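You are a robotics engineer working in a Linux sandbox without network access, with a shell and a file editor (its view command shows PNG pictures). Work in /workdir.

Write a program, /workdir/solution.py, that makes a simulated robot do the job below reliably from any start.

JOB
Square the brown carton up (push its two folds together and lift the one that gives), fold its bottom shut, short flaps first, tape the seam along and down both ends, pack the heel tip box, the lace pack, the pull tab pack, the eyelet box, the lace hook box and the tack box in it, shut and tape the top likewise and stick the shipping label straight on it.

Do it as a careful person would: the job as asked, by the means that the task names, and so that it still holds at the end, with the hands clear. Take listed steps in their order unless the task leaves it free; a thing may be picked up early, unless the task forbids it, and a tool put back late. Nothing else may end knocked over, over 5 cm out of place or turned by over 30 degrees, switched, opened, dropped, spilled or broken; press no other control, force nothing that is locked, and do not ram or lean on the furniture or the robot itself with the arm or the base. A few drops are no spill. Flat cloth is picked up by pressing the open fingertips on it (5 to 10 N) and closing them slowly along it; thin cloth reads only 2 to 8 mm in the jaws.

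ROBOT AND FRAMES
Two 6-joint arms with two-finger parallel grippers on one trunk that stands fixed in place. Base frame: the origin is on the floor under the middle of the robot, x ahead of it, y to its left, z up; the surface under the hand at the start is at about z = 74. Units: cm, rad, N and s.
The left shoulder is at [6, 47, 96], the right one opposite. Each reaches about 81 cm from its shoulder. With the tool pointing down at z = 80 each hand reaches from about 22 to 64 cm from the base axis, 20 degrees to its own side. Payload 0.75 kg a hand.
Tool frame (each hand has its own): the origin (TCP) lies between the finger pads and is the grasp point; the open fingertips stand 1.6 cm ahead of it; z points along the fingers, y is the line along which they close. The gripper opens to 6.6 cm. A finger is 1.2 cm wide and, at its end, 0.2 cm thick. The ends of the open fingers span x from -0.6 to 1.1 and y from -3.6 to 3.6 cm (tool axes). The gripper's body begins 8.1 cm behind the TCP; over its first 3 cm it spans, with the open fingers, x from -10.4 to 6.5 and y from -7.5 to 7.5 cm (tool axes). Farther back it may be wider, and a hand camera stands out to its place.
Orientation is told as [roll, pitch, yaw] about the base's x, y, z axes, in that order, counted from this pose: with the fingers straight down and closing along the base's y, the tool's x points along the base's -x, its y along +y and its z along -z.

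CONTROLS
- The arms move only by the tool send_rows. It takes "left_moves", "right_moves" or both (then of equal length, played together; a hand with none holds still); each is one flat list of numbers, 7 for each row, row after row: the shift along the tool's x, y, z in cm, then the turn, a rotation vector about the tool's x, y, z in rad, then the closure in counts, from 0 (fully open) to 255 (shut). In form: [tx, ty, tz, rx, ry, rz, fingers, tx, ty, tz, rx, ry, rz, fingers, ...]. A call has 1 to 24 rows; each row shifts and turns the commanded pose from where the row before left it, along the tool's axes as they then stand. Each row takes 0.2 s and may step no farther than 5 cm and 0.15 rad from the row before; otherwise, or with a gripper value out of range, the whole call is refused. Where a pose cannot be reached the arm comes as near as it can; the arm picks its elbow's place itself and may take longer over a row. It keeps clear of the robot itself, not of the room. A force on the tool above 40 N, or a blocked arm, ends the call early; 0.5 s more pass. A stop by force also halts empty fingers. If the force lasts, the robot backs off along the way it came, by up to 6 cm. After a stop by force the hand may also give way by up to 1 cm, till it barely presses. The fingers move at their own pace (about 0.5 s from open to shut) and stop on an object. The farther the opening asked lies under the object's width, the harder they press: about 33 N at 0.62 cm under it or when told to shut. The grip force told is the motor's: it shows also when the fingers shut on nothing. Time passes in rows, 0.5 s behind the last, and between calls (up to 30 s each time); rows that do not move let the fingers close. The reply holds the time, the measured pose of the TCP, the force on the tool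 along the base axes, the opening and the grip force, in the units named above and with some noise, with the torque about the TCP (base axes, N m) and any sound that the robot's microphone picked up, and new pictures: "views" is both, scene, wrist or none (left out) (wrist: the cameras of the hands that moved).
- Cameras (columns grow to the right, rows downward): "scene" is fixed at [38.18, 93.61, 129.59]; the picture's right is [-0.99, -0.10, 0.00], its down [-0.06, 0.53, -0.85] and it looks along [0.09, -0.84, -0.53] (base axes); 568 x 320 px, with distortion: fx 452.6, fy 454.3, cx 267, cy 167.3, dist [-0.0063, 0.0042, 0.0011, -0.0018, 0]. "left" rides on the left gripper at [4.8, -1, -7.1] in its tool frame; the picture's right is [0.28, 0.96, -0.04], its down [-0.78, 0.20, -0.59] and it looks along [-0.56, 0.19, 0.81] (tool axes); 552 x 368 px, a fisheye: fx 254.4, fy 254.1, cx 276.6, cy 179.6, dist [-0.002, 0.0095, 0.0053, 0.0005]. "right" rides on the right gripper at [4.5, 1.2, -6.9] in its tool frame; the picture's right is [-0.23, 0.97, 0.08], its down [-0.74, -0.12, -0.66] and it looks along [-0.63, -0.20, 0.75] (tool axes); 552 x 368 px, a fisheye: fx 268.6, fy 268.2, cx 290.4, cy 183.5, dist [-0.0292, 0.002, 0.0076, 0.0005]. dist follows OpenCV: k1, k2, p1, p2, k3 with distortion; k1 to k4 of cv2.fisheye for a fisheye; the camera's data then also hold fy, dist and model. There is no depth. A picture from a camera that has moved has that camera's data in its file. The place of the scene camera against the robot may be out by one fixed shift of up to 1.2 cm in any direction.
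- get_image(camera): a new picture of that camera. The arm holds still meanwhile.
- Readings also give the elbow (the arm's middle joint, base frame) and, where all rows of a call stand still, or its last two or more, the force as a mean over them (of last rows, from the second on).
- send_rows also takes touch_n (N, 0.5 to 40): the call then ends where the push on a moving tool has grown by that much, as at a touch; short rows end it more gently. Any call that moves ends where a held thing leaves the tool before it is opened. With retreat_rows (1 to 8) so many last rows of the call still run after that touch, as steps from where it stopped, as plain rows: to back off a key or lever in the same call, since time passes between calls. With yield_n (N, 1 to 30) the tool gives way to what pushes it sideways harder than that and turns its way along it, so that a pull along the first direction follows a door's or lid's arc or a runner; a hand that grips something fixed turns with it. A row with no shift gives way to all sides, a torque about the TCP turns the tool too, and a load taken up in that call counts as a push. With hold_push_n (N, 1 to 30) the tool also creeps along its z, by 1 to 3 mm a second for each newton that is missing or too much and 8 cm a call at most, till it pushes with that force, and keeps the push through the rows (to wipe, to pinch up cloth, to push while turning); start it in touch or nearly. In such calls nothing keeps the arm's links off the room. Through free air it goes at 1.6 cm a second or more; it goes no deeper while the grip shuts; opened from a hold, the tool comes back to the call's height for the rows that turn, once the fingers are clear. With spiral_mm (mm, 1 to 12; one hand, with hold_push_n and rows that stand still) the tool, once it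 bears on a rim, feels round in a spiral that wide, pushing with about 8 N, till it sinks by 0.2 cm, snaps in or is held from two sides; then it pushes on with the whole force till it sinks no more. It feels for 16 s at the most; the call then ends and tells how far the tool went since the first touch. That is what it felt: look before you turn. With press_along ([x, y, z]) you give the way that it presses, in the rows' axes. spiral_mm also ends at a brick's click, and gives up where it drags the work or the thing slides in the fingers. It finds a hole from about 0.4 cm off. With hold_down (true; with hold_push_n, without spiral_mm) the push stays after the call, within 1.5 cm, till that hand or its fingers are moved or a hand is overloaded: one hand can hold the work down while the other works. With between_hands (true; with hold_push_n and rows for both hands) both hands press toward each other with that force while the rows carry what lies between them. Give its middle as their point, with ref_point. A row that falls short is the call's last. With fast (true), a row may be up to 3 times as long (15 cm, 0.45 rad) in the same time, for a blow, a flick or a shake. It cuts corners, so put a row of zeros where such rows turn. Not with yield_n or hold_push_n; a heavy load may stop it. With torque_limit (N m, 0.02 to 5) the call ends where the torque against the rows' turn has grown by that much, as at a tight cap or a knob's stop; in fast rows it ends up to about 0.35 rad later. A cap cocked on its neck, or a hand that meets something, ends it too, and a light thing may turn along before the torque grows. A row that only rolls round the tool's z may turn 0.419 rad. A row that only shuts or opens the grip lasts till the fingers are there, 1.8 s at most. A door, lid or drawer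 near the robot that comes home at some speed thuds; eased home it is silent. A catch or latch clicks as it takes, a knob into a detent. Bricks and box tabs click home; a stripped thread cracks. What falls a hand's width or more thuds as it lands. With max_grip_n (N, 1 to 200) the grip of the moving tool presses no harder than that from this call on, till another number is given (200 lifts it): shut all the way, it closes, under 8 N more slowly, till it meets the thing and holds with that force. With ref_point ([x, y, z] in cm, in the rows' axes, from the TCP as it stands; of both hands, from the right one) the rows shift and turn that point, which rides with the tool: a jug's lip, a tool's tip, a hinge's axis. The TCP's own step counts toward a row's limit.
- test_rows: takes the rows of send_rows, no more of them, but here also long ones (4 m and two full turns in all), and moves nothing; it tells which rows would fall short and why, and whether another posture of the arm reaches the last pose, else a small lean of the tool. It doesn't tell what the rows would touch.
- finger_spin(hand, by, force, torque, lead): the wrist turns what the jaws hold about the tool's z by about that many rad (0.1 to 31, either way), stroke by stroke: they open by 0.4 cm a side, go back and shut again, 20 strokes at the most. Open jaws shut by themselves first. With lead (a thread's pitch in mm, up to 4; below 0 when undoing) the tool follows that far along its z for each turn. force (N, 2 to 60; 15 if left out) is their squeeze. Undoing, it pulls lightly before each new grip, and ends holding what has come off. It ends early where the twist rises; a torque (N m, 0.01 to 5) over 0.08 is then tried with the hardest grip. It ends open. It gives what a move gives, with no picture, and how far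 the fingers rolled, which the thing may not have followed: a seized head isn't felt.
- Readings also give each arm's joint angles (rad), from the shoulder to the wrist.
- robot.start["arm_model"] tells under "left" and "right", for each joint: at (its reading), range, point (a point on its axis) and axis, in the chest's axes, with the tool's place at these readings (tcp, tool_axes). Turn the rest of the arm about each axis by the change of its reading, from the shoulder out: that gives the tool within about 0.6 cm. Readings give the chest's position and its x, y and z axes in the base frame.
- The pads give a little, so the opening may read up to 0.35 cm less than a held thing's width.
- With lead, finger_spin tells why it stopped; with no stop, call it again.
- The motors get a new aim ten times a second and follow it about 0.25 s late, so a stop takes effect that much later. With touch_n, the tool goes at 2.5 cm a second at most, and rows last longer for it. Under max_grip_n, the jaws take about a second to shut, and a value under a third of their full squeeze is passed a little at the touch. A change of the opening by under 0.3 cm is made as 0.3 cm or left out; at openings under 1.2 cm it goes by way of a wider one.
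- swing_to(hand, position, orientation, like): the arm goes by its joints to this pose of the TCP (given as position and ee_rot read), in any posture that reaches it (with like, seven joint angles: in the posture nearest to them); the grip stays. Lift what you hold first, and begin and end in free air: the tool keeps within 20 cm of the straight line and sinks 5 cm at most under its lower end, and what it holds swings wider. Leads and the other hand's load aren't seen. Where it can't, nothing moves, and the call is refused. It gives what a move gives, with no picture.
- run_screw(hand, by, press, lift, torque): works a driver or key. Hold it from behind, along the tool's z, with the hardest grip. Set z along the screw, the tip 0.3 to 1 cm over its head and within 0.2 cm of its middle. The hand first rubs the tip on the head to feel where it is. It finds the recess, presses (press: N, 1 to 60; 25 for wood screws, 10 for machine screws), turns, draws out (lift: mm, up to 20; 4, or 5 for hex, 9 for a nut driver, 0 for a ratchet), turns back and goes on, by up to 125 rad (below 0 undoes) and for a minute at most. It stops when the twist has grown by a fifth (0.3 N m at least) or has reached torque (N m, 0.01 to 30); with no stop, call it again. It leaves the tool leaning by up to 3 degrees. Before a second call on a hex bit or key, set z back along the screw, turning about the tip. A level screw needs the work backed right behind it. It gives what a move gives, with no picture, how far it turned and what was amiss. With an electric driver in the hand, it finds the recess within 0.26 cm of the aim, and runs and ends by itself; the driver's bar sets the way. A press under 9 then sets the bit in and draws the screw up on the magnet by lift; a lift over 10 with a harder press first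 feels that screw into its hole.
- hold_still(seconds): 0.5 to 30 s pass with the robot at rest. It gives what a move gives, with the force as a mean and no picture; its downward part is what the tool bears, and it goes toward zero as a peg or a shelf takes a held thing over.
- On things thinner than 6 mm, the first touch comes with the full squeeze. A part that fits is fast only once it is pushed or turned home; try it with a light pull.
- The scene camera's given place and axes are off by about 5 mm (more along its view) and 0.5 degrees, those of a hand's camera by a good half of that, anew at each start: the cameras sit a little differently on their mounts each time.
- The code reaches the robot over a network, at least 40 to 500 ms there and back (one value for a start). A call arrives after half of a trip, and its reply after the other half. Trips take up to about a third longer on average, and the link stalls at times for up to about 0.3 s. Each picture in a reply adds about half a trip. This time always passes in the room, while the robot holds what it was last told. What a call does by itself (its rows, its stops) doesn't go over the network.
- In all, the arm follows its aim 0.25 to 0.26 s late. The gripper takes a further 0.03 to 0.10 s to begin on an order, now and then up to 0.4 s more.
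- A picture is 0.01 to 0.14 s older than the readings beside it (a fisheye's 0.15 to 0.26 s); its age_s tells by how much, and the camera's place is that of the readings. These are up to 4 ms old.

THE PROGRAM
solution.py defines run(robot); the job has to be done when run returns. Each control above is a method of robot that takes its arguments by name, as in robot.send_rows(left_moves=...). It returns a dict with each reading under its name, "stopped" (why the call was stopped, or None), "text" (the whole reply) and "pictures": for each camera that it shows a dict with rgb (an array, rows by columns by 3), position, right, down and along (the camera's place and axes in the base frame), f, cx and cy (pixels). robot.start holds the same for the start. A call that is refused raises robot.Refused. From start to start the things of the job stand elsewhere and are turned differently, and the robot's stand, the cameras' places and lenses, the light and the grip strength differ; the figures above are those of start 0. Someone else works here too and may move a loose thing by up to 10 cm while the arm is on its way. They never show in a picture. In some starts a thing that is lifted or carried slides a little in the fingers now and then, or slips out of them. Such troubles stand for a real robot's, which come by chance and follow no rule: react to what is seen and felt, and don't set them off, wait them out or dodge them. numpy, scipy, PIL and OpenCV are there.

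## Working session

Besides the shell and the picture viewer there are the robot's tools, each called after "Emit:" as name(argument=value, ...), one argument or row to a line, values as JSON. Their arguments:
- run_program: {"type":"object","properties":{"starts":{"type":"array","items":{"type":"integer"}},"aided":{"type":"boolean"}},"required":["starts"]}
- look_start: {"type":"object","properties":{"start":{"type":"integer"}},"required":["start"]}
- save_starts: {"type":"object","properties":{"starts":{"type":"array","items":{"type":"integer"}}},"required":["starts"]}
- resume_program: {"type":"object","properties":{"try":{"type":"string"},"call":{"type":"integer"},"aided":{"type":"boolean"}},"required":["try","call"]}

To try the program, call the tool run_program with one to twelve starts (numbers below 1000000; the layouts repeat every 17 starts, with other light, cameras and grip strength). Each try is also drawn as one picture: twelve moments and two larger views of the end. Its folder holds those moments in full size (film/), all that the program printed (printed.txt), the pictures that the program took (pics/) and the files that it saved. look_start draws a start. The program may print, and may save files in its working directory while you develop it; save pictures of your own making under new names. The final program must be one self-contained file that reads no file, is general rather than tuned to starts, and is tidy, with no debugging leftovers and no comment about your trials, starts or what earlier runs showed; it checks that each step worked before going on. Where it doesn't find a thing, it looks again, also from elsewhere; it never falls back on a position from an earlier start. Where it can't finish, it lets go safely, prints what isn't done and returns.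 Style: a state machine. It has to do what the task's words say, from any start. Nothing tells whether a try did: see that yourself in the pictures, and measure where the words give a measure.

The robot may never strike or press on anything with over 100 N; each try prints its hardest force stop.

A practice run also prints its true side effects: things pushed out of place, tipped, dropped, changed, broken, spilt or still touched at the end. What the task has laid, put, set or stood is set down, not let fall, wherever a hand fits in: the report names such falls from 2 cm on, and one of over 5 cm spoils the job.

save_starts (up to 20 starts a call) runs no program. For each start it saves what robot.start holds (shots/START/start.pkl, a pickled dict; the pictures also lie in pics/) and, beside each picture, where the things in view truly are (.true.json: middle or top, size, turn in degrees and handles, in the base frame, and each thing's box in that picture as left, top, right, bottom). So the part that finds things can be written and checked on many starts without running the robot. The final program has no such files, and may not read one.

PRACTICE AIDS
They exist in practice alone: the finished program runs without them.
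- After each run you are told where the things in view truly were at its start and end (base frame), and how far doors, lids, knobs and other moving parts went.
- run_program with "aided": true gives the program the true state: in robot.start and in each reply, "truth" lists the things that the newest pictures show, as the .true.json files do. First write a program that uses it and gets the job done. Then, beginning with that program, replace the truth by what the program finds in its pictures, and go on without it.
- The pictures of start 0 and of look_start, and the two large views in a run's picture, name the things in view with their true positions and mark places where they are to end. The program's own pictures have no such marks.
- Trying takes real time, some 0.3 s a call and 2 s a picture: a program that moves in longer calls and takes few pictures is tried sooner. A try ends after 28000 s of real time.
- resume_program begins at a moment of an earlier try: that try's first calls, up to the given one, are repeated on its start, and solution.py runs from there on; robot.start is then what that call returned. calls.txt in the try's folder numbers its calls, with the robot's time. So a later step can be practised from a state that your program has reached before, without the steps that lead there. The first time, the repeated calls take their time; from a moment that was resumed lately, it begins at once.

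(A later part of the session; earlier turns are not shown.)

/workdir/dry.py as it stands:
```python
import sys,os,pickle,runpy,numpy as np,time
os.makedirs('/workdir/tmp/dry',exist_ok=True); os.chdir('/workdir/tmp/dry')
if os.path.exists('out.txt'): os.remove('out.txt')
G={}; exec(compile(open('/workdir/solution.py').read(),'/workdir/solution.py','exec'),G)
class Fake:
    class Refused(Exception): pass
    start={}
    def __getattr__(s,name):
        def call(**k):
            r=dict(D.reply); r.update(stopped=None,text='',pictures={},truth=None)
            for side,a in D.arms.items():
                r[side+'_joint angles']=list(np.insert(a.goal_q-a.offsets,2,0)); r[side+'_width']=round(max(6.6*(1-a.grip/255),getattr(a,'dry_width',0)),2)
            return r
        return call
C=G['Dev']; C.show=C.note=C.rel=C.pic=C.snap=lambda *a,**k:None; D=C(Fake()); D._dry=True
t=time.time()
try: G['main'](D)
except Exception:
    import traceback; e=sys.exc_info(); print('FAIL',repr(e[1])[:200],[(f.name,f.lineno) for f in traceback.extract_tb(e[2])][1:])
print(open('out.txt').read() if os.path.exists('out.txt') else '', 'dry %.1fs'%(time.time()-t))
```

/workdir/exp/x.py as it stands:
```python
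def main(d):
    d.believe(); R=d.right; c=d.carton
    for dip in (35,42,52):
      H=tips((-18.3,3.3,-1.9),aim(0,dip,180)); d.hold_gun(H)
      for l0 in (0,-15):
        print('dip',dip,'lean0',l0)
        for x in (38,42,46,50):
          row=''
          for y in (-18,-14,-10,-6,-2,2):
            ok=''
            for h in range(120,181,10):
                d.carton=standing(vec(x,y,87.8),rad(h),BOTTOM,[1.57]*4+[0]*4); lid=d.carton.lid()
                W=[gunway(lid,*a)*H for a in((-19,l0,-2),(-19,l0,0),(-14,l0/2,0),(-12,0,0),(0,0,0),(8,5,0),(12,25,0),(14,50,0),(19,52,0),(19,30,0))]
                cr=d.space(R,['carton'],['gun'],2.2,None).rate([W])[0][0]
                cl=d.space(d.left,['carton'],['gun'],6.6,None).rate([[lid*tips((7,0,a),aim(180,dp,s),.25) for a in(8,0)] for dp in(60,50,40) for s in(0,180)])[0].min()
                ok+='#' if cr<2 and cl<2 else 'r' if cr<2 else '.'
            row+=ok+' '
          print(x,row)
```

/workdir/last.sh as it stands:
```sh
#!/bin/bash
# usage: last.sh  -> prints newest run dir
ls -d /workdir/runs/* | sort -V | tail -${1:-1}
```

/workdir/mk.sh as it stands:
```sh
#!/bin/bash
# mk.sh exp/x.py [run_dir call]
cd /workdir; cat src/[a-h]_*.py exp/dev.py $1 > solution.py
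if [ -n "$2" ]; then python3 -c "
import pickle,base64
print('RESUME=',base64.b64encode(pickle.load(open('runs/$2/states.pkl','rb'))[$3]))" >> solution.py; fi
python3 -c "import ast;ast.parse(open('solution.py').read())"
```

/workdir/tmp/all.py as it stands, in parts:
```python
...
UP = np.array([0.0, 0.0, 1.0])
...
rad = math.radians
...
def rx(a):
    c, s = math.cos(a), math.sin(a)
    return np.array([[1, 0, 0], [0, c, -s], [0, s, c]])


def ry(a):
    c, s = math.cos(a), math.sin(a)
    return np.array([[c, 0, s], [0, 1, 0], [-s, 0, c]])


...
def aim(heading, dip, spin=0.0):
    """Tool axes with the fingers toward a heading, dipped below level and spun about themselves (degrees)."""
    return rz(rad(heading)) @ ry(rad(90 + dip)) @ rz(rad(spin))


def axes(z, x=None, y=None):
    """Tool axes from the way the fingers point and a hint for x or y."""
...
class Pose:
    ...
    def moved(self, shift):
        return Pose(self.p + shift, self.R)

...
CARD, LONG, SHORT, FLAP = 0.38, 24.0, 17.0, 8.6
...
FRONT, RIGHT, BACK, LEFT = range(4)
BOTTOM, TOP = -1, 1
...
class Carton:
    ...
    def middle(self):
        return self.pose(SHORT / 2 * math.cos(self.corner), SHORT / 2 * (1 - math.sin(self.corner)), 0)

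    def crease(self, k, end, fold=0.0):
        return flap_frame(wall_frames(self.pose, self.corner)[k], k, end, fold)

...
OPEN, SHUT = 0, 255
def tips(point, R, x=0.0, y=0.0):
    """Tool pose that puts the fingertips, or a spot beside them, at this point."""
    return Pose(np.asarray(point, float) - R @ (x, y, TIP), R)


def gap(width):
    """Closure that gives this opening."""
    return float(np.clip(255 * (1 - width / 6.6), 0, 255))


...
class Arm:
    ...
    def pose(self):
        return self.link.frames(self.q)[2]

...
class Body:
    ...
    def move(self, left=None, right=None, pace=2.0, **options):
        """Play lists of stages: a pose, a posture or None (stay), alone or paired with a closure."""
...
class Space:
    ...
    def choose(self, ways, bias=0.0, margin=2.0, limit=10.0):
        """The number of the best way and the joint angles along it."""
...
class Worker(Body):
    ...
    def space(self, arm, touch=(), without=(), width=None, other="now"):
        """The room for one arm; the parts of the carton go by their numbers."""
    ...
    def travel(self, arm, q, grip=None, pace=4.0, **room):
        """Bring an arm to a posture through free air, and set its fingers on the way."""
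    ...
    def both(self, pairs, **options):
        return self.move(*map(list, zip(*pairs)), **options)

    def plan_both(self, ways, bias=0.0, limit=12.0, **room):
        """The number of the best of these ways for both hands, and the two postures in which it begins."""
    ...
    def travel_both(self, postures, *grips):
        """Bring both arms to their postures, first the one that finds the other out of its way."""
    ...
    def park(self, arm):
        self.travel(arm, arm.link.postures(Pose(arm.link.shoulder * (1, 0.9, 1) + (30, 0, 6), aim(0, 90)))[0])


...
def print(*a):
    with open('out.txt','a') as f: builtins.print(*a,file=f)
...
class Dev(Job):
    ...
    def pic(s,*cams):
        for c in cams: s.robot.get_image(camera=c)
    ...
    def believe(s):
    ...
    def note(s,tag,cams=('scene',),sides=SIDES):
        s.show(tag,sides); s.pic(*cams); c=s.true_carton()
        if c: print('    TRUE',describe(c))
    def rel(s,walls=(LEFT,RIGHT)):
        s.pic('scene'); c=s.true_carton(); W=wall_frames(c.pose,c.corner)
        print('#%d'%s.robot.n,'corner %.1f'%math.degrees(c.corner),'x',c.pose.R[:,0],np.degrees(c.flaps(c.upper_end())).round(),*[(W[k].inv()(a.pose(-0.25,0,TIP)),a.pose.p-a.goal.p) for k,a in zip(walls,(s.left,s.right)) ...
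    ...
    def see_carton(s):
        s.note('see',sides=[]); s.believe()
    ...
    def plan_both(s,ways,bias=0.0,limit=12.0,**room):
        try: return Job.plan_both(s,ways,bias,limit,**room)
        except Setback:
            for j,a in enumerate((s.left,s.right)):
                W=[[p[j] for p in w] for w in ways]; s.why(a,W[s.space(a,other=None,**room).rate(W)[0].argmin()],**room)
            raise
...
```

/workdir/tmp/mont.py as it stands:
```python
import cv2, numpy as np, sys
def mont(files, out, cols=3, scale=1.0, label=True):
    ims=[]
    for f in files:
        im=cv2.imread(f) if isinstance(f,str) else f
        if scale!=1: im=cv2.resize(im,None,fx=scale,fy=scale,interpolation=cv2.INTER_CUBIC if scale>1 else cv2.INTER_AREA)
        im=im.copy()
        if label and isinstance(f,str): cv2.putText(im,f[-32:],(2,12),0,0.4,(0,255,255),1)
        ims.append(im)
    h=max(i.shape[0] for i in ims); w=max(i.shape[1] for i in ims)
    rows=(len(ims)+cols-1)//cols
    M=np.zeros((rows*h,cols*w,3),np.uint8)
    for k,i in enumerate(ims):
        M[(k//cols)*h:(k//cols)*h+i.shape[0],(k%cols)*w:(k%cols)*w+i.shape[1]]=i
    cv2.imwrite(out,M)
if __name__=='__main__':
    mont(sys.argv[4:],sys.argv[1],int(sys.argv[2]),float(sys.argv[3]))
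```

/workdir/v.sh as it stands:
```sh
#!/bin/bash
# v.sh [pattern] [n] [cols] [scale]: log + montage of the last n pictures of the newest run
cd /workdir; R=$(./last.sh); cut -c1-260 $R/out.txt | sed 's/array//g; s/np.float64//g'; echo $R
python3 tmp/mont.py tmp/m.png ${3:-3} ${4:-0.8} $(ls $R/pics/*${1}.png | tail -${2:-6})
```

Emit:
resume_program(
  try="049_start0",
  call=190,
  aided=true,
)

```text
start 0: the program ran to its end; ended at 342 s after 36 calls; force stops 1, the hardest at 40 N; side effects: order carton left is still touched; picture: runs/056_start0/film.png
truly, at the start (base frame, cm): brown carton middle [41.6, 9.6, 74.2], turned -88.0 degrees; heel tip box middle [66.9, 41.7, 76.5], turned 143.0 degrees; brown carton inside top [37.1, 9.5, 82.9], turned -88.0 degrees; lace pack middle [59.4, 33.4, 75.9], turned 64.0 degrees; pull tab pack middle [72.6, 34.2, 75.8], turned 44.0 degrees; eyelet box middle [52.0, 36.4, 76.2], turned 74.0 degrees; lace hook box middle [63.9, 26.4, 76.2], turned 145.0 degrees; tack box middle [59.4, 44.3, 76.1], turned 78.0 degrees; shipping label middle [62.0, -42.8, 81.6], turned -89.0 degrees; brown carton back bottom flap middle [32.7, -7.7, 75.2], turned to 0.0 degrees (shut 90.0, open 0.0); brown carton front bottom flap middle [32.2, 9.3, 74.2], turned to 0.0 degrees (shut 90.0, open 0.0); brown carton left bottom flap middle [32.5, 12.8, 74.9], turned to 0.0 degrees (shut 90.0, open 0.0); brown carton back wall middle [42.1, -7.4, 75.2], turned to 178.0 degrees (shut 90.0, open 0.0); brown carton left wall middle [41.5, 13.1, 74.9], turned to 2.0 degrees (shut 90.0, open 0.0); brown carton back top flap middle [51.5, -7.1, 75.2], turned to 0.0 degrees (shut 90.0, open 0.0); brown carton front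 top flap middle [51.0, 9.9, 74.2], turned to 0.0 degrees (shut 90.0, open 0.0)
truly, at the end (base frame, cm): brown carton middle [36.0, 3.6, 87.7], turned -75.0 degrees; heel tip box middle [66.9, 41.7, 76.5], turned 143.0 degrees; brown carton inside top [44.3, 5.8, 92.1], turned -75.0 degrees; lace pack middle [59.4, 33.4, 75.9], turned 64.0 degrees; pull tab pack middle [72.6, 34.2, 75.8], turned 44.0 degrees; eyelet box middle [52.0, 36.4, 76.2], turned 74.0 degrees; lace hook box middle [63.9, 26.4, 76.2], turned 145.0 degrees; tack box middle [59.4, 44.3, 76.1], turned 78.0 degrees; shipping label middle [62.0, -42.8, 81.6], turned -89.0 degrees; brown carton left wall middle [41.2, 17.6, 87.7], turned to 89.8 degrees (shut 90.0, open 0.0); brown carton right wall middle [47.5, -5.9, 87.7], turned to 89.8 degrees (shut 90.0, open 0.0); brown carton left bottom flap middle [42.3, 13.4, 92.4], turned to 90.0 degrees (shut 90.0, open 0.0); brown carton right bottom flap middle [46.4, -1.8, 92.4], turned to 90.0 degrees (shut 90.0, open 0.0); brown carton left top flap middle [41.2, 17.6, 78.7], turned to -0.0 degrees (shut 90.0, open 0.0); brown carton right top flap middle [47.5, -6.0, 78.7], turned to 0.0 degrees (shut 90.0, open 0.0); brown carton front bottom flap middle [40.1, 4.7, 92.7], turned to 90.2 degrees (shut 90.0, open 0.0)
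truly, parts that move: brown carton back bottom flap turns from 90 (shut) to 0 (open) degrees: 0 at the start, 0 to 90.3 on the way, 90.2 at the end; brown carton front bottom flap turns from 90 (shut) to 0 (open) degrees: 0 at the start, 0 to 90.2 on the way, 90.2 at the end; brown carton left bottom flap turns from 90 (shut) to 0 (open) degrees: 0 at the start, 0 to 90 on the way, 90 at the end; brown carton back wall turns from 90 (shut) to 0 (open) degrees: 178 at the start, 90.1 to 178 on the way, 90.2 at the end; brown carton left wall turns from 90 (shut) to 0 (open) degrees: 2 at the start, 2 to 89.9 on the way, 89.8 at the end; brown carton back top flap turns from 90 (shut) to 0 (open) degrees: 0 at the start, 0 to 2.4 on the way, 2.2 at the end; brown carton front top flap turns from 90 (shut) to 0 (open) degrees: 0 at the start, 0 to 1.2 on the way, 0.2 at the end; brown carton right wall turns from 90 (shut) to 0 (open) degrees: 89.9 at the start, 89.8 to 89.9 on the way, 89.8 at the end
```

```bash
cd /workdir && ./v.sh scene 9 3 0.7 | sed 's/\[90. 90. 90. 90.\]//; s/ er\[[^]]*\]//; s/corner 89.9//; s/flaps.*//'
```

```text
    TRUE mid[43.  -9.6 87.8] x[ 0.81 -0.59 -0.  ] z[-0.  0. -1.]  
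(30, 0) 0.7258934319097006
   TXT 192 right hand out of reach, approached as far as the arm can: row 8 (row 8: the arm can't take that pose from this posture; short by 1.8 cm and 0.087 rad)
#196 c l tip[38.6  2.5 87.1] e[0.04 0.1  0.06] F[-10.   8.   4.] w6.6
#196 c r tip[ 47.4 -21.7  87.2] e[-0.05  0.02  0.2 ] F[12. -0. -5.] w6.57
    TRUE mid[43.  -9.6 87.8] x[ 0.81 -0.59 -0.  ] z[ 0.  0. -1.]  
#198 c l tip[39.1  1.5 87. ] e[ 0.26  0.64 -0.01] F[-16.  21.   7.] w6.6
#198 c r tip[ 47.8 -21.2  87.2] e[ 0.56 -1.07  0.2 ] F[10. -9. -5.] w6.6
    TRUE mid[43.5 -9.8 87.8] x[ 0.81 -0.59 -0.  ] z[-0.  0. -1.]  
#200 c l tip[41.   6.  86.9] e[ 0.45  0.7  -0.07] F[-14.  13.   6.] w6.6
#200 c r tip[ 45.8 -17.8  87.2] e[ 0.85 -1.02  0.18] F[14. -7. -5.] w6.6
    TRUE mid[43.5 -5.9 87.8] x[ 0.7  -0.71  0.  ] z[-0. -0. -1.]  
#202 c l tip[42.9 10.3 86.9] e[ 0.57  0.81 -0.12] F[-14.  12.   4.] w6.6
#202 c r tip[ 43.4 -14.   87.2] e[ 0.72 -0.92  0.21] F[12. -6. -5.] w6.6
    TRUE mid[43.2 -1.9 87.8] x[ 0.56 -0.83 -0.  ] z[-0.  0. -1.]  
#204 c l tip[44.7 14.3 86.8] e[ 0.55  1.12 -0.17] F[-13.  11.   3.] w6.6
#204 c r tip[40.9 -9.7 87.1] e[ 0.52 -0.61  0.13] F[ 9. -4. -6.] w6.6
    TRUE mid[42.9  2.3 87.8] x[ 0.41 -0.91 -0.  ] z[ 0.  0. -1.] corner 89.8 
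#206 c l tip[46.7 17.7 86.9] e[ 0.71  1.12 -0.11] F[-15.  10.   3.] w6.6
#206 c r tip[38.6 -5.2 87.1] e[ 0.47 -0.56  0.06] F[ -9. -19.   8.] w6.6
    TRUE mid[42.8  6.2 87.8] x[ 0.25 -0.97 -0.  ] z[-0.  0. -1.] corner 89.8 
#208 c l tip[48.4 20.5 87.1] e[-0.01  0.03  0.13] F[-20.   2.   2.] w6.6
#208 c r tip[35.7 -8.5 87.1] e[ 0.1  -0.04  0.07] F[ 7. 10. -7.] w6.57
    TRUE mid[42.6  6.2 87.8] x[ 0.24 -0.97  0.  ] z[-0. -0. -1.] corner 89.8 
2.5898940514632582
#215 corner 89.8 x [ 0.24 -0.97  0.  ]  (([0.13, 1.  , 1.84]), ([-0.16,  0.12,  0.03])) (([-0.05,  0.89,  1.93]), ([-0.04, -0.07, -0.06]))
       [-9.2  3.4  6.5] [-12.8  -6.8   4.9]
#217 corner 89.8 x [ 0.26 -0.96  0.  ]  (([-0.89,  0.73,  2.73]), ([ 0.2 ,  1.36, -0.83])) (([0.99, 0.76, 2.52]), ([ 1.83, -2.52, -0.62]))
       [-16.8  28.3   6.4] [ -8.4 -28.5   6.4]
#219 corner 89.8 x [ 0.26 -0.96  0.  ]  (([-1.02,  0.71,  0.76]), ([ 0.36,  1.27, -0.86])) (([1.36, 0.79, 0.35]), ([ 2.17, -2.57, -0.46]))
       [  1.1  22.2 -13.2] [ 20.3 -15.9  -8.3]
#221 corner 89.8 x [ 0.27 -0.96 -0.  ]  (([-1.23,  0.52,  0.09]), ([ 0.61,  1.17, -0.49])) (([ 1.44,  0.71, -0.26]), ([ 2.27, -2.59, -0.19]))
       [-3.3 20.4  5.4] [ 19.7 -15.9  -8.2]
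#223 corner 89.8 x [ 0.27 -0.96 -0.  ]  (([-1.17,  0.36, -1.37]), ([ 0.59,  1.16, -0.14])) (([ 1.3 ,  0.51, -1.74]), ([ 2.18, -2.42,  0.22]))
       [-15.5  20.9  10.7] [ -7.6 -25.5   7.8]
   TXT 224 stopped in row 5 (left hand): the force on the tool passed its limit at 40 N (the readings are from after the stop); the commanded pose is now the measured one
FAIL AssertionError() [('main', 1120)]
/workdir/runs/056_start0
```

```bash
cd /workdir && cat > exp/r4.py <<'E'
def main(d):
    def tipsat(f,loose,dp,lift=0):
        return tuple(f.moved(UP*lift)*tips((s*(LONG/2+CARD+loose),0,0),aim(90+90*s,dp,180),0.25) for s in (-1,1))
    for dp,sq,g in((18,-.2,OPEN),(18,-.6,OPEN),(18,-1.1,OPEN),(18,-1.6,OPEN),(4,-.6,OPEN),(4,-1.3,OPEN),(35,-.4,OPEN),(35,-1,OPEN),(18,-1.1,gap(5))):
        d.pic('scene'); d.believe(); c0=d.carton
        f=Pose(c0.middle()-UP*1.4,axes(UP,x=c0.pose.R[:,0]))
        print('==',dp,sq,g)
        assert d.both([tuple((p,g) for p in tipsat(f,1,dp)),tipsat(f,sq,dp)],pace=1.0); d.rel()
        assert d.both([tipsat(f,sq,dp,4)],pace=1.0); d.rel(); F=d.left.force,d.right.force
        assert d.both([tipsat(f,sq,dp,3)],pace=1.0); print('      mean F',(F[0]+d.left.force)/2,(F[1]+d.right.force)/2)
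        assert d.both([tipsat(f,sq,dp,0),tipsat(f,1.5,dp)],pace=1.0)
E
./mk.sh exp/r4.py 056_start0 215 && python3 dry.py | head -3
```

```text
== 18 -0.2 0
      mean F [-9.2  3.4  6.5] [-12.8  -6.8   4.9]
== 18 -0.6 0
```

Emit:
resume_program(
  try="056_start0",
  call=215,
  aided=true,
)

```text
start 0: the program ran to its end; ended at 387 s after 63 calls; force stops 0; side effects: none; picture: runs/057_start0/film.png
truly, at the start (base frame, cm): brown carton middle [41.6, 9.6, 74.2], turned -88.0 degrees; heel tip box middle [66.9, 41.7, 76.5], turned 143.0 degrees; brown carton inside top [37.1, 9.5, 82.9], turned -88.0 degrees; lace pack middle [59.4, 33.4, 75.9], turned 64.0 degrees; pull tab pack middle [72.6, 34.2, 75.8], turned 44.0 degrees; eyelet box middle [52.0, 36.4, 76.2], turned 74.0 degrees; lace hook box middle [63.9, 26.4, 76.2], turned 145.0 degrees; tack box middle [59.4, 44.3, 76.1], turned 78.0 degrees; shipping label middle [62.0, -42.8, 81.6], turned -89.0 degrees; brown carton back bottom flap middle [32.7, -7.7, 75.2], turned to 0.0 degrees (shut 90.0, open 0.0); brown carton front bottom flap middle [32.2, 9.3, 74.2], turned to 0.0 degrees (shut 90.0, open 0.0); brown carton left bottom flap middle [32.5, 12.8, 74.9], turned to 0.0 degrees (shut 90.0, open 0.0); brown carton back wall middle [42.1, -7.4, 75.2], turned to 178.0 degrees (shut 90.0, open 0.0); brown carton left wall middle [41.5, 13.1, 74.9], turned to 2.0 degrees (shut 90.0, open 0.0); brown carton back top flap middle [51.5, -7.1, 75.2], turned to 0.0 degrees (shut 90.0, open 0.0); brown carton front top flap middle [51.0, 9.9, 74.2], turned to 0.0 degrees (shut 90.0, open 0.0)
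truly, at the end (base frame, cm): brown carton middle [34.1, 1.2, 87.7], turned -74.0 degrees; heel tip box middle [66.9, 41.7, 76.5], turned 143.0 degrees; brown carton inside top [42.5, 3.5, 92.1], turned -74.0 degrees; lace pack middle [59.4, 33.4, 75.9], turned 64.0 degrees; pull tab pack middle [72.6, 34.2, 75.8], turned 44.0 degrees; eyelet box middle [52.0, 36.4, 76.2], turned 74.0 degrees; lace hook box middle [63.9, 26.4, 76.2], turned 145.0 degrees; tack box middle [59.4, 44.3, 76.1], turned 78.0 degrees; shipping label middle [62.0, -42.8, 81.6], turned -89.0 degrees; brown carton right wall middle [45.9, -8.2, 87.7], turned to 89.8 degrees (shut 90.0, open 0.0); brown carton left wall middle [39.2, 15.2, 87.7], turned to 89.8 degrees (shut 90.0, open 0.0); brown carton right top flap middle [45.8, -8.2, 78.7], turned to -0.0 degrees (shut 90.0, open 0.0); brown carton left top flap middle [39.2, 15.2, 78.7], turned to -0.0 degrees (shut 90.0, open 0.0); brown carton right bottom flap middle [44.7, -4.0, 92.4], turned to 89.9 degrees (shut 90.0, open 0.0); brown carton left bottom flap middle [40.3, 11.1, 92.4], turned to 89.9 degrees (shut 90.0, open 0.0); brown carton back bottom flap middle [46.7, 4.7, 92.7], turned to 90.2 degrees (shut 90.0, open 0.0)
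truly, parts that move: brown carton back bottom flap turns from 90 (shut) to 0 (open) degrees: 0 at the start, 0 to 90.3 on the way, 90.2 at the end; brown carton front bottom flap turns from 90 (shut) to 0 (open) degrees: 0 at the start, 0 to 90.2 on the way, 90.1 at the end; brown carton left bottom flap turns from 90 (shut) to 0 (open) degrees: 0 at the start, 0 to 90 on the way, 89.9 at the end; brown carton back wall turns from 90 (shut) to 0 (open) degrees: 178 at the start, 90.1 to 178 on the way, 90.2 at the end; brown carton left wall turns from 90 (shut) to 0 (open) degrees: 2 at the start, 2 to 89.9 on the way, 89.8 at the end; brown carton back top flap turns from 90 (shut) to 0 (open) degrees: 0 at the start, 0 to 0 on the way, 0 at the end; brown carton front top flap turns from 90 (shut) to 0 (open) degrees: 0 at the start, 0 to 1.2 on the way, 0.2 at the end; brown carton right wall turns from 90 (shut) to 0 (open) degrees: 89.9 at the start, 89.8 to 89.9 on the way, 89.8 at the end
```

```bash
cd /workdir && ./v.sh scene 9 3 0.7 | sed 's/\[90. 90. 90. 90.\]//; s/ er\[[^]]*\]//; s/corner[^]]*\]//; s/flaps.*//'
```

```text
== 18 -0.2 0
#218   (([-0.1 ,  0.68,  2.02]), ([-0.06,  0.44, -0.12])) (([0.  , 0.62, 2.12]), ([ 0.2 , -0.53, -0.26]))
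#220   (([-0.26,  0.7 , -1.92]), ([ 0.02,  0.34, -0.2 ])) (([ 0.29,  0.6 , -2.05]), ([ 0.47, -0.58, -0.07]))
      mean F [ 3.2  5.1 -2.7] [ 0.4  -5.25 -1.35]
== 18 -0.6 0
#225   (([-0.51,  0.69,  2.24]), ([ 0.25,  0.75, -0.33])) (([0.37, 0.7 , 2.2 ]), ([ 0.67, -1.08, -0.33]))
#227   (([-0.67,  0.74, -2.04]), ([ 0.37,  0.74, -0.06])) (([ 0.47,  0.64, -1.96]), ([ 0.83, -1.08, -0.16]))
      mean F [ 4.7   8.45 -1.95] [ 5.1 -8.1 -1.8]
== 18 -1.1 0
#232   (([-0.58,  0.71,  2.37]), ([ 0.19,  1.12, -0.46])) (([0.62, 0.67, 2.38]), ([ 1.18, -1.58, -0.48]))
#234   (([-0.79,  0.69, -1.65]), ([ 0.36,  1.05, -0.45])) (([ 0.68,  0.68, -1.78]), ([ 1.35, -1.65, -0.32]))
      mean F [ 1.6  15.   -2.75] [ 10.7  -11.75  -1.3 ]
== 18 -1.6 0
#239   (([-0.79,  0.65,  2.65]), ([ 0.19,  1.29, -0.73])) (([1.02, 0.83, 2.44]), ([ 1.83, -2.37, -0.56]))
#241   (([-1.05,  0.65, -1.37]), ([ 0.42,  1.22, -0.72])) (([ 1.1 ,  0.81, -1.79]), ([ 1.96, -2.45, -0.32]))
      mean F [-3.85 20.7  -2.95] [ 13.25 -16.8   -1.65]
== 4 -0.6 0
#246   (([-0.  ,  0.44,  1.93]), ([ 0.14,  0.58, -0.03])) (([-0.02,  0.36,  2.01]), ([ 0.71, -0.86, -0.11]))
#248   (([-0.09,  0.44,  1.92]), ([ 0.24,  0.45, -0.1 ])) (([0.06, 0.46, 2.01]), ([ 0.79, -1.11, -0.12]))
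      mean F [-1.75 10.25 -2.85] [ 6.35 -7.6  -2.8 ]
== 4 -1.3 0
#253   (([-0.02,  0.44,  1.75]), ([0.38, 0.95, 0.14])) (([-0.15,  0.5 ,  1.88]), ([ 1.52, -1.94,  0.01]))
#255   (([-0.06,  0.46,  1.77]), ([ 0.45,  0.92, -0.5 ])) (([-0.18,  0.5 ,  2.03]), ([ 1.64, -1.96, -0.24]))
      mean F [-4.65 18.6  -3.05] [  3.55 -17.4   -1.8 ]
== 35 -0.4 0
#260   (([-0.44,  0.98,  2.28]), ([ 0.16,  0.7 , -0.45])) (([0.35, 0.92, 2.16]), ([ 0.71, -0.94, -0.35]))
#262   (([-0.34,  1.01, -1.76]), ([ 0.05,  0.6 , -0.41])) (([ 0.54,  0.93, -1.86]), ([ 0.89, -0.98, -0.31]))
      mean F [-2.35  8.1  -2.1 ] [ 3.7  -8.   -1.45]
== 35 -1 0
#267   (([-0.53,  0.96,  2.49]), ([ 0.1 ,  1.03, -0.66])) (([0.48, 0.93, 2.48]), ([ 1.06, -1.71, -0.67]))
#269   (([-0.67,  0.97, -1.51]), ([ 0.25,  0.97, -0.66])) (([ 0.66,  0.96, -1.77]), ([ 1.32, -1.77, -0.4 ]))
      mean F [-3.15 13.45 -2.2 ] [  4.8  -12.8   -1.05]
== 18 -1.1 61.81818181818182
#274   (([-0.75,  0.66,  2.65]), ([ 0.22,  1.  , -0.74])) (([0.72, 0.69, 2.42]), ([ 1.24, -1.66, -0.54]))
#276   (([-0.69,  0.67, -1.54]), ([ 0.24,  0.88, -0.56])) (([ 0.58,  0.66, -1.78]), ([ 1.13, -1.8 , -0.34]))
      mean F [ 1.2  13.95 -2.55] [  6.35 -14.4   -2.5 ]
/workdir/runs/057_start0
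```

```bash
cd /workdir && cat > exp/r5.py <<'E'
def main(d):
    d.see_carton(); c0=d.carton; off=1.8
    f1=Pose(c0.middle()-UP*off,axes(UP,x=c0.pose.R[:,0]))
    def seq(s0,way,t1):
        def tipsat(f,loose,t):
            return tuple(f*tips((s*(LONG/2+CARD+loose),0,0),aim(90+90*s,0,s*way*s0)@ry(rad(t)),0.0) for s in (-1,1))
        W=[tipsat(f1,l,0) for l in(4,.5,-.9)]
        for a,l in((0,2),(20,2),(45,2),(70,2),(90,3),(120,2),(150,2),(180,2),(180,0)):
            R=f1.R@rx(rad(a*way)); h=-(np.array([(0,y,z) for y in(-8.9,8.9) for z in(5.25+off,-13.7+off)])@R.T)[:,2].min()
            f=Pose((*f1.p[:2],d.table+h+l),R); t=np.interp(a,(45,170),(0,t1)); W.append(tipsat(f,-.9,t))
        return W+[tipsat(f,1,t),tipsat(f.moved(UP*2),4,t)]
    opts=[(s0,w,t) for s0 in(120,135,150,165) for w in(1,-1) for t in(15,25)]
    ways=[seq(*o) for o in opts]
    i,q=d.plan_both(ways,without=['carton'],width=6.6); print(opts[i],d.cost); d.travel_both(q,OPEN)
    for p in ways[i][1:]:
        assert d.both([p],pace=1.2); d.rel()
    d.see_carton()
E
./mk.sh exp/r5.py 056_start0 208 && python3 dry.py | head -12
```

```text
FAIL Setback('the hands have no room to work') [('main', 1111), ('plan_both', 1043), ('plan_both', 745)]
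left cost [80.39] stretch [36. 39. 40. 39. 39. 39. 39. 39. 38. 39. 41. 41. 40. 37.]
   slack [ 0.5   0.46  0.45  0.51  0.57  0.59  0.53  0.48  0.47 -0.15 -0.77 -0.73 -0.7  -0.7 ] bend [1.3 1.3 1.2 1.2 1.2 1.1 1.2 1.2 1.  0.9 1.  1.  1.  1. ]
   slack [0.38 0.42 0.43 0.46 0.57 0.59 0.53 0.48 0.58 0.6  0.5  0.44 0.46 0.56] bend [-1.3 -1.3 -1.2 -1.2 -1.2 -1.1 -1.2 -1.2 -1.  -0.9 -1.  -1.  -1.  -1. ]
   free [-2.8 -1.8 -1.8  0.2  1.5  1.8  0.9 -1.   2.2  2.4 -0.5 -1.  -2.2 -1.4]
right cost [inf] stretch [70. 68. 67. 67. 66. 66. 67. 67. 66. 64. 63. 63. 64. 66.]
   slack [-0.29 -0.29 -0.29 -0.26 -0.23 -0.22 -0.24 -0.27 -0.22 -0.23 -0.31 -0.34 -0.33 -0.3 ] bend [2.3 2.2 2.2 2.2 2.2 2.2 2.3 2.3 2.2 2.1 2.  2.  2.  2.1]
   slack [-0.43 -0.39 -0.38 -0.38 -0.38 -0.45 -0.95 -1.36 -1.88 -2.41 -2.97 -3.   -3.   -2.97] bend [-2.3 -2.2 -2.2 -2.2 -2.2 -2.2 -2.3 -2.3 -2.2 -2.1 -2.  -2.  -2.  -2.1]
   free [ 1.3  1.2  1.2  1.2  1.2  1.   1.  -0.5 -0.3  0.9 -2.  -2.1 -2.3 -2.5]
 dry 0.0s
```

```bash
cd /workdir && ./mk.sh exp/r5.py 056_start0 209 && python3 dry.py | head -12
```

```text
(120, 1, 25) 2.7441407604951857
 dry 0.6s
```

Emit:
resume_program(
  try="056_start0",
  call=209,
  aided=true,
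)

```text
start 0: the program ran to its end; ended at 357 s after 33 calls; force stops 0; side effects: none; picture: runs/058_start0/film.png
truly, at the start (base frame, cm): brown carton middle [41.6, 9.6, 74.2], turned -88.0 degrees; heel tip box middle [66.9, 41.7, 76.5], turned 143.0 degrees; brown carton inside top [37.1, 9.5, 82.9], turned -88.0 degrees; lace pack middle [59.4, 33.4, 75.9], turned 64.0 degrees; pull tab pack middle [72.6, 34.2, 75.8], turned 44.0 degrees; eyelet box middle [52.0, 36.4, 76.2], turned 74.0 degrees; lace hook box middle [63.9, 26.4, 76.2], turned 145.0 degrees; tack box middle [59.4, 44.3, 76.1], turned 78.0 degrees; shipping label middle [62.0, -42.8, 81.6], turned -89.0 degrees; brown carton back bottom flap middle [32.7, -7.7, 75.2], turned to 0.0 degrees (shut 90.0, open 0.0); brown carton front bottom flap middle [32.2, 9.3, 74.2], turned to 0.0 degrees (shut 90.0, open 0.0); brown carton left bottom flap middle [32.5, 12.8, 74.9], turned to 0.0 degrees (shut 90.0, open 0.0); brown carton back wall middle [42.1, -7.4, 75.2], turned to 178.0 degrees (shut 90.0, open 0.0); brown carton left wall middle [41.5, 13.1, 74.9], turned to 2.0 degrees (shut 90.0, open 0.0); brown carton back top flap middle [51.5, -7.1, 75.2], turned to 0.0 degrees (shut 90.0, open 0.0); brown carton front top flap middle [51.0, 9.9, 74.2], turned to 0.0 degrees (shut 90.0, open 0.0)
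truly, at the end (base frame, cm): brown carton middle [46.4, 7.2, 74.2], turned -76.0 degrees; heel tip box middle [66.9, 41.7, 76.5], turned 143.0 degrees; brown carton inside top [42.1, 6.1, 82.9], turned -76.0 degrees; lace pack middle [59.4, 33.4, 75.9], turned 64.0 degrees; pull tab pack middle [72.6, 34.2, 75.8], turned 44.0 degrees; eyelet box middle [52.0, 36.4, 76.2], turned 74.0 degrees; lace hook box middle [63.9, 26.4, 76.2], turned 145.0 degrees; tack box middle [59.4, 44.3, 76.1], turned 78.0 degrees; shipping label middle [62.0, -42.8, 81.6], turned -89.0 degrees; brown carton right wall middle [49.4, -4.6, 82.9], turned to 89.8 degrees (shut 90.0, open 0.0); brown carton left wall middle [43.5, 19.0, 82.9], turned to 89.8 degrees (shut 90.0, open 0.0); brown carton right bottom flap middle [43.8, -1.6, 82.9], turned to 89.9 degrees (shut 90.0, open 0.0); brown carton right top flap middle [58.1, -2.5, 82.9], turned to 0.0 degrees (shut 90.0, open 0.0); brown carton left top flap middle [52.2, 21.2, 82.9], turned to 0.0 degrees (shut 90.0, open 0.0); brown carton back bottom flap middle [41.6, 6.0, 87.3], turned to 90.2 degrees (shut 90.0, open 0.0); brown carton front bottom flap middle [41.5, 6.0, 78.5], turned to 90.2 degrees (shut 90.0, open 0.0)
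truly, parts that move: brown carton back bottom flap turns from 90 (shut) to 0 (open) degrees: 0 at the start, 0 to 90.3 on the way, 90.2 at the end; brown carton front bottom flap turns from 90 (shut) to 0 (open) degrees: 0 at the start, 0 to 90.2 on the way, 90.2 at the end; brown carton left bottom flap turns from 90 (shut) to 0 (open) degrees: 0 at the start, 0 to 90 on the way, 90 at the end; brown carton back wall turns from 90 (shut) to 0 (open) degrees: 178 at the start, 90.1 to 178 on the way, 90.2 at the end; brown carton left wall turns from 90 (shut) to 0 (open) degrees: 2 at the start, 2 to 89.9 on the way, 89.8 at the end; brown carton back top flap turns from 90 (shut) to 0 (open) degrees: 0 at the start, 0 to 1.5 on the way, 1.5 at the end; brown carton front top flap turns from 90 (shut) to 0 (open) degrees: 0 at the start, 0 to 1.3 on the way, 1.3 at the end; brown carton right wall turns from 90 (shut) to 0 (open) degrees: 89.9 at the start, 89.8 to 89.9 on the way, 89.8 at the end
```

```bash
cd /workdir && ./v.sh scene 12 4 0.6 | sed 's/\[90. 90. 90. 90.\]//; s/ er\[[^]]*\]//; s/corner[^]]*\]//'
```

```text
    TRUE mid[42.6  6.2 87.8] x[ 0.24 -0.97  0.  ] z[-0. -0. -1.] 
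(120, 1, 25) 2.7441407604951857
#217   (([-0.24,  0.77,  1.89]), ([0.02, 0.08, 0.04])) (([0.03, 0.71, 2.01]), ([-0.18, -0.07, -0.08]))
#219   (([-0.25,  0.37,  1.9 ]), ([0.34, 0.84, 0.04])) (([0.05, 0.32, 2.13]), ([ 0.95, -1.17, -0.19]))
#221   (([-0.38,  0.33,  1.93]), ([ 0.32,  0.73, -0.22])) (([0.13, 0.29, 1.99]), ([ 1.01, -1.2 , -0.38]))
#223   (([-0.34,  0.34,  1.83]), ([0.33, 0.66, 0.04])) (([0.07, 0.32, 2.04]), ([ 1.11, -1.27, -0.36]))
#225   (([-0.27,  0.4 ,  1.79]), ([ 0.36,  0.68, -0.03])) (([0.03, 0.26, 1.84]), ([ 1.16, -1.25,  0.05]))
#227   (([-0.26,  0.35,  1.83]), ([ 0.24,  0.71, -0.07])) (([0.12, 0.34, 1.8 ]), ([ 1.18, -1.27, -0.05]))
#229   (([-0.2 ,  0.36,  1.7 ]), ([ 0.15,  0.79, -0.25])) (([0.1 , 0.36, 1.7 ]), ([ 1.02, -1.27, -0.17]))
#231  [ 0. -0.  1. -0.] (([-0.29,  0.34,  1.66]), ([ 0.26,  0.74, -0.29])) (([0.26, 0.36, 1.78]), ([ 1.23, -1.32, -0.14]))
#233   (([-3.71,  0.22, -4.51]), ([ 0.56,  0.78, -0.15])) (([ 3.94,  0.14, -4.45]), ([ 1.18, -1.07,  0.09]))
#235  [0. 0. 2. 0.] (([-0.73,  0.21, -4.07]), ([0.75, 0.78, 0.45])) (([ 1.02,  0.13, -4.01]), ([ 1.41, -1.06,  0.73]))
#237  [0. 0. 2. 0.] (([ 1.27,  0.19, -4.42]), ([0.46, 0.72, 0.45])) (([-0.93,  0.15, -4.14]), ([ 1.39, -1.05,  0.77]))
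#239   (([ 1.64,  1.2 , -4.88]), ([0.03, 0.03, 0.11])) (([-1.62,  1.09, -4.66]), ([ 0.24, -0.05,  0.12]))
#241   (([-0.45,  4.09, -4.86]), ([ 0.08, -0.08,  0.2 ])) (([ 0.47,  4.03, -4.91]), ([-0.02, -0.05,  0.21]))
    TRUE mid[47.2  7.2 83. ] x[ 0.24 -0.97  0.  ] z[ 0.97  0.24 -0.  ] 
/workdir/runs/058_start0
```

View /workdir/tmp/m.png

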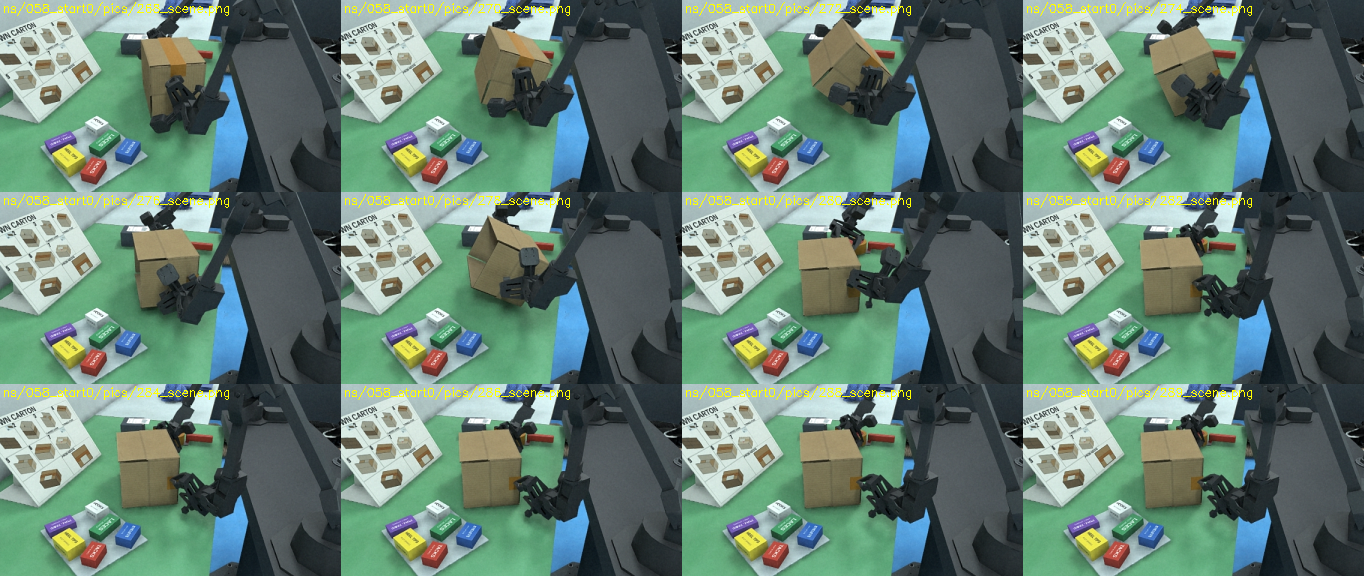

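```bash
cd /workdir && sed -i 's/for s0 in(120,135,150,165) for w in(1,-1) for t in(15,25)/for s0 in(135,150,165) for w in(1,-1) for t in(10,)/; s/tipsat(f1,l,0)/tipsat(f1,l,-6)/; s/(0,t1)/(-6,t1)/; s/off=1.8/off=2.0/' exp/r5.py; ./mk.sh exp/r5.py 056_start0 209 && python3 dry.py | head -12
```

```text
(165, -1, 10) 3.155345195118273
 dry 0.6s
```

Emit:
resume_program(
  try="056_start0",
  call=209,
  aided=true,
)

```text
start 0: the program ran to its end; ended at 353 s after 32 calls; force stops 0; side effects: none; picture: runs/059_start0/film.png
truly, at the start (base frame, cm): brown carton middle [41.6, 9.6, 74.2], turned -88.0 degrees; heel tip box middle [66.9, 41.7, 76.5], turned 143.0 degrees; brown carton inside top [37.1, 9.5, 82.9], turned -88.0 degrees; lace pack middle [59.4, 33.4, 75.9], turned 64.0 degrees; pull tab pack middle [72.6, 34.2, 75.8], turned 44.0 degrees; eyelet box middle [52.0, 36.4, 76.2], turned 74.0 degrees; lace hook box middle [63.9, 26.4, 76.2], turned 145.0 degrees; tack box middle [59.4, 44.3, 76.1], turned 78.0 degrees; shipping label middle [62.0, -42.8, 81.6], turned -89.0 degrees; brown carton back bottom flap middle [32.7, -7.7, 75.2], turned to 0.0 degrees (shut 90.0, open 0.0); brown carton front bottom flap middle [32.2, 9.3, 74.2], turned to 0.0 degrees (shut 90.0, open 0.0); brown carton left bottom flap middle [32.5, 12.8, 74.9], turned to 0.0 degrees (shut 90.0, open 0.0); brown carton back wall middle [42.1, -7.4, 75.2], turned to 178.0 degrees (shut 90.0, open 0.0); brown carton left wall middle [41.5, 13.1, 74.9], turned to 2.0 degrees (shut 90.0, open 0.0); brown carton back top flap middle [51.5, -7.1, 75.2], turned to 0.0 degrees (shut 90.0, open 0.0); brown carton front top flap middle [51.0, 9.9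, 74.2], turned to 0.0 degrees (shut 90.0, open 0.0)
truly, at the end (base frame, cm): brown carton middle [50.7, 8.4, 79.3], turned -75.0 degrees; heel tip box middle [66.9, 41.7, 76.5], turned 143.0 degrees; lace pack middle [59.4, 33.4, 75.9], turned 64.0 degrees; pull tab pack middle [72.6, 34.2, 75.8], turned 44.0 degrees; eyelet box middle [52.0, 36.4, 76.2], turned 74.0 degrees; lace hook box middle [63.9, 26.4, 76.2], turned 145.0 degrees; tack box middle [59.4, 44.3, 76.1], turned 78.0 degrees; shipping label middle [62.0, -42.8, 81.6], turned -89.0 degrees; brown carton right top flap middle [45.4, -5.6, 88.3], turned to 0.0 degrees (shut 90.0, open 0.0); brown carton left top flap middle [39.2, 18.0, 88.3], turned to -0.0 degrees (shut 90.0, open 0.0); brown carton left wall middle [39.2, 18.0, 79.3], turned to 89.8 degrees (shut 90.0, open 0.0); brown carton right wall middle [45.4, -5.6, 79.3], turned to 89.8 degrees (shut 90.0, open 0.0); brown carton left bottom flap middle [40.3, 13.8, 74.6], turned to 89.9 degrees (shut 90.0, open 0.0); brown carton right bottom flap middle [44.3, -1.4, 74.6], turned to 89.9 degrees (shut 90.0, open 0.0); brown carton back top flap middle [34.0, 4.0, 88.7], turned to 1.3 degrees (shut 90.0, open 0.0); brown carton back wall middle [33.9, 4.0, 79.3], turned to 90.2 degrees (shut 90.0, open 0.0)
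truly, parts that move: brown carton back bottom flap turns from 90 (shut) to 0 (open) degrees: 0 at the start, 0 to 90.3 on the way, 90.2 at the end; brown carton front bottom flap turns from 90 (shut) to 0 (open) degrees: 0 at the start, 0 to 90.2 on the way, 90.2 at the end; brown carton left bottom flap turns from 90 (shut) to 0 (open) degrees: 0 at the start, 0 to 90 on the way, 89.9 at the end; brown carton back wall turns from 90 (shut) to 0 (open) degrees: 178 at the start, 90.2 to 178 on the way, 90.2 at the end; brown carton left wall turns from 90 (shut) to 0 (open) degrees: 2 at the start, 2 to 89.8 on the way, 89.8 at the end; brown carton back top flap turns from 90 (shut) to 0 (open) degrees: 0 at the start, 0 to 1.3 on the way, 1.3 at the end; brown carton front top flap turns from 90 (shut) to 0 (open) degrees: 0 at the start, 0 to 0.2 on the way, 0.2 at the end; brown carton right wall turns from 90 (shut) to 0 (open) degrees: 89.8 at the start, 89.8 to 89.8 on the way, 89.8 at the end
```

```bash
cd /workdir && ./v.sh scene 12 4 0.6 | sed 's/\[90. 90. 90. 90.\]//; s/ er\[[^]]*\]//; s/corner[^]]*\]//' | tail -9
```

```text
#228  [ 1. -0.  2. -0.] (([-0.22,  0.35,  2.1 ]), ([ 0.42,  0.69, -0.01])) (([0.27, 0.21, 2.3 ]), ([ 1.01, -1.21, -0.35]))
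#230  [ 1. -0.  2. -0.] (([-0.19,  0.3 ,  2.02]), ([ 0.36,  0.75, -0.16])) (([0.23, 0.3 , 2.14]), ([ 0.99, -1.21, -0.26]))
#232  [ 1. -0.  2. -0.] (([-0.07,  0.32,  1.87]), ([ 0.27,  0.8 , -0.25])) (([0.2 , 0.31, 2.04]), ([ 1.05, -1.18, -0.3 ]))
#234  [ 1. -0.  2. -0.] (([-0.05,  0.28,  1.93]), ([ 0.11,  0.87, -0.23])) (([0.05, 0.33, 2.  ]), ([ 0.91, -1.11, -0.22]))
#236  [ 1. -0.  2. -0.] (([-0.02,  0.29,  1.92]), ([ 0.13,  0.93, -0.06])) (([0.15, 0.27, 1.92]), ([ 0.86, -1.01, -0.2 ]))
#238  [ 1.  0.  2. -0.] (([-0.14,  1.38,  2.42]), ([0.04, 0.17, 0.23])) (([0.47, 1.13, 2.62]), ([ 0.08, -0.04,  0.42]))
#240  [ 1.  0.  1. -0.] (([0.06, 4.22, 4.37]), ([0.23, 0.06, 0.18])) (([0.57, 4.18, 4.51]), ([ 0.05, -0.11,  0.31]))
    TRUE mid[43.   6.2 79.4] x[ 0.25 -0.97  0.  ] z[-0.  0.  1.] 
/workdir/runs/059_start0
```

```bash
cd /workdir && cat > exp/r6.py <<'E'
def main(d):
    d.see_carton(); c=d.carton; L=d.left; d.park(d.right)
    k=FRONT
    at=lambda f,off=0,up=0:tips(c.crease(k,TOP,rad(f))(0,-off,6.5)+UP*up,aim(15,80,90),0.25)
    W=[at(0,2,5),at(0,2),at(-10),at(-25),at(-45),at(-60)]
    i,q=d.space(L,['carton'],width=0).choose([W]); d.travel(L,q[0],SHUT)
    for w in W[1:]:
        assert d.move(w,pace=1); d.note('out',sides=['left'])
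    d.robot.hold_still(seconds=2); d.move(at(-30,2,8)); d.note('free'); d.robot.hold_still(seconds=5); d.note('free')
E
./mk.sh exp/r6.py 059_start0 241 && python3 dry.py | head -12
```

```text
FAIL Setback('the left hand has no room to work') [('main', 1103), ('choose', 637)]
 dry 0.0s
```

Emit:
resume_program(
  try="059_start0",
  call=241,
  aided=true,
)

```text
start 0: the program ran to its end; ended at 360 s after 3 calls; force stops 0; side effects: none; picture: runs/060_start0/film.png
truly, at the start (base frame, cm): brown carton middle [41.6, 9.6, 74.2], turned -88.0 degrees; heel tip box middle [66.9, 41.7, 76.5], turned 143.0 degrees; brown carton inside top [37.1, 9.5, 82.9], turned -88.0 degrees; lace pack middle [59.4, 33.4, 75.9], turned 64.0 degrees; pull tab pack middle [72.6, 34.2, 75.8], turned 44.0 degrees; eyelet box middle [52.0, 36.4, 76.2], turned 74.0 degrees; lace hook box middle [63.9, 26.4, 76.2], turned 145.0 degrees; tack box middle [59.4, 44.3, 76.1], turned 78.0 degrees; shipping label middle [62.0, -42.8, 81.6], turned -89.0 degrees; brown carton back bottom flap middle [32.7, -7.7, 75.2], turned to 0.0 degrees (shut 90.0, open 0.0); brown carton front bottom flap middle [32.2, 9.3, 74.2], turned to 0.0 degrees (shut 90.0, open 0.0); brown carton left bottom flap middle [32.5, 12.8, 74.9], turned to 0.0 degrees (shut 90.0, open 0.0); brown carton back wall middle [42.1, -7.4, 75.2], turned to 178.0 degrees (shut 90.0, open 0.0); brown carton left wall middle [41.5, 13.1, 74.9], turned to 2.0 degrees (shut 90.0, open 0.0); brown carton back top flap middle [51.5, -7.1, 75.2], turned to 0.0 degrees (shut 90.0, open 0.0); brown carton front top flap middle [51.0, 9.9, 74.2], turned to 0.0 degrees (shut 90.0, open 0.0)
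truly, at the end (base frame, cm): brown carton middle [50.7, 8.4, 79.3], turned -75.0 degrees; heel tip box middle [66.9, 41.7, 76.5], turned 143.0 degrees; lace pack middle [59.4, 33.4, 75.9], turned 64.0 degrees; pull tab pack middle [72.6, 34.2, 75.8], turned 44.0 degrees; eyelet box middle [52.0, 36.4, 76.2], turned 74.0 degrees; lace hook box middle [63.9, 26.4, 76.2], turned 145.0 degrees; tack box middle [59.4, 44.3, 76.1], turned 78.0 degrees; shipping label middle [62.0, -42.8, 81.6], turned -89.0 degrees; brown carton left top flap middle [39.2, 18.0, 88.3], turned to -0.0 degrees (shut 90.0, open 0.0); brown carton left wall middle [39.2, 18.0, 79.3], turned to 89.8 degrees (shut 90.0, open 0.0); brown carton left bottom flap middle [40.3, 13.8, 74.6], turned to 89.9 degrees (shut 90.0, open 0.0); brown carton front top flap middle [50.7, 8.4, 88.7], turned to -0.1 degrees (shut 90.0, open 0.0); brown carton back top flap middle [34.0, 4.0, 88.7], turned to 1.3 degrees (shut 90.0, open 0.0); brown carton back wall middle [33.9, 4.0, 79.3], turned to 90.2 degrees (shut 90.0, open 0.0); brown carton back bottom flap middle [38.1, 5.1, 74.2], turned to 90.2 degrees (shut 90.0, open 0.0); red tape gun middle [39.4, -33.7, 76.9], turned -6.0 degrees
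truly, parts that move: brown carton back bottom flap turns from 90 (shut) to 0 (open) degrees: 0 at the start, 0 to 90.3 on the way, 90.2 at the end; brown carton front bottom flap turns from 90 (shut) to 0 (open) degrees: 0 at the start, 0 to 90.2 on the way, 90.2 at the end; brown carton left bottom flap turns from 90 (shut) to 0 (open) degrees: 0 at the start, 0 to 90 on the way, 89.9 at the end; brown carton back wall turns from 90 (shut) to 0 (open) degrees: 178 at the start, 90.2 to 178 on the way, 90.2 at the end; brown carton left wall turns from 90 (shut) to 0 (open) degrees: 2 at the start, 2 to 89.8 on the way, 89.8 at the end; brown carton back top flap turns from 90 (shut) to 0 (open) degrees: 0 at the start, 0 to 1.3 on the way, 1.3 at the end; brown carton front top flap turns from 90 (shut) to 0 (open) degrees: 0 at the start, -0.1 to 0.2 on the way, -0.1 at the end; brown carton right wall turns from 90 (shut) to 0 (open) degrees: 89.8 at the start, 89.8 to 89.8 on the way, 89.8 at the end
```

```bash
cd /workdir && ./v.sh scene 4 4 0.6 | sed 's/ er\[[^]]*\]//'
```

```text
    TRUE mid[43.   6.2 79.4] x[ 0.25 -0.97  0.  ] z[-0.  0.  1.] corner 89.8 flaps[90 90 90 90  1  0  1  0]
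FAIL Setback('the left hand has no room to work') [('main', 1103), ('choose', 637)]
/workdir/runs/060_start0
```

```bash
cd /workdir && sed -i "s/aim(15,80,90)/aim(0,65,0)/; s/d.space(L,\['carton'\],width=0)/d.space(L,[],['carton'],width=0)/" exp/r6.py; ./mk.sh exp/r6.py 059_start0 241 && python3 dry.py | head -12 | tee tmp/d.txt; cat > go.sh <<'E'
#!/bin/bash
# build + dry run; on failure leave a solution.py that does not compile so that no run is wasted
cd /workdir; ./mk.sh "$@" && python3 dry.py > tmp/d.txt; if grep -q FAIL tmp/d.txt; then head -14 tmp/d.txt; echo 'def (' > solution.py; else echo dry ok; fi
E
chmod +x go.sh; ./go.sh exp/r6.py 059_start0 241
```

```text
 dry 0.3s
dry ok
```

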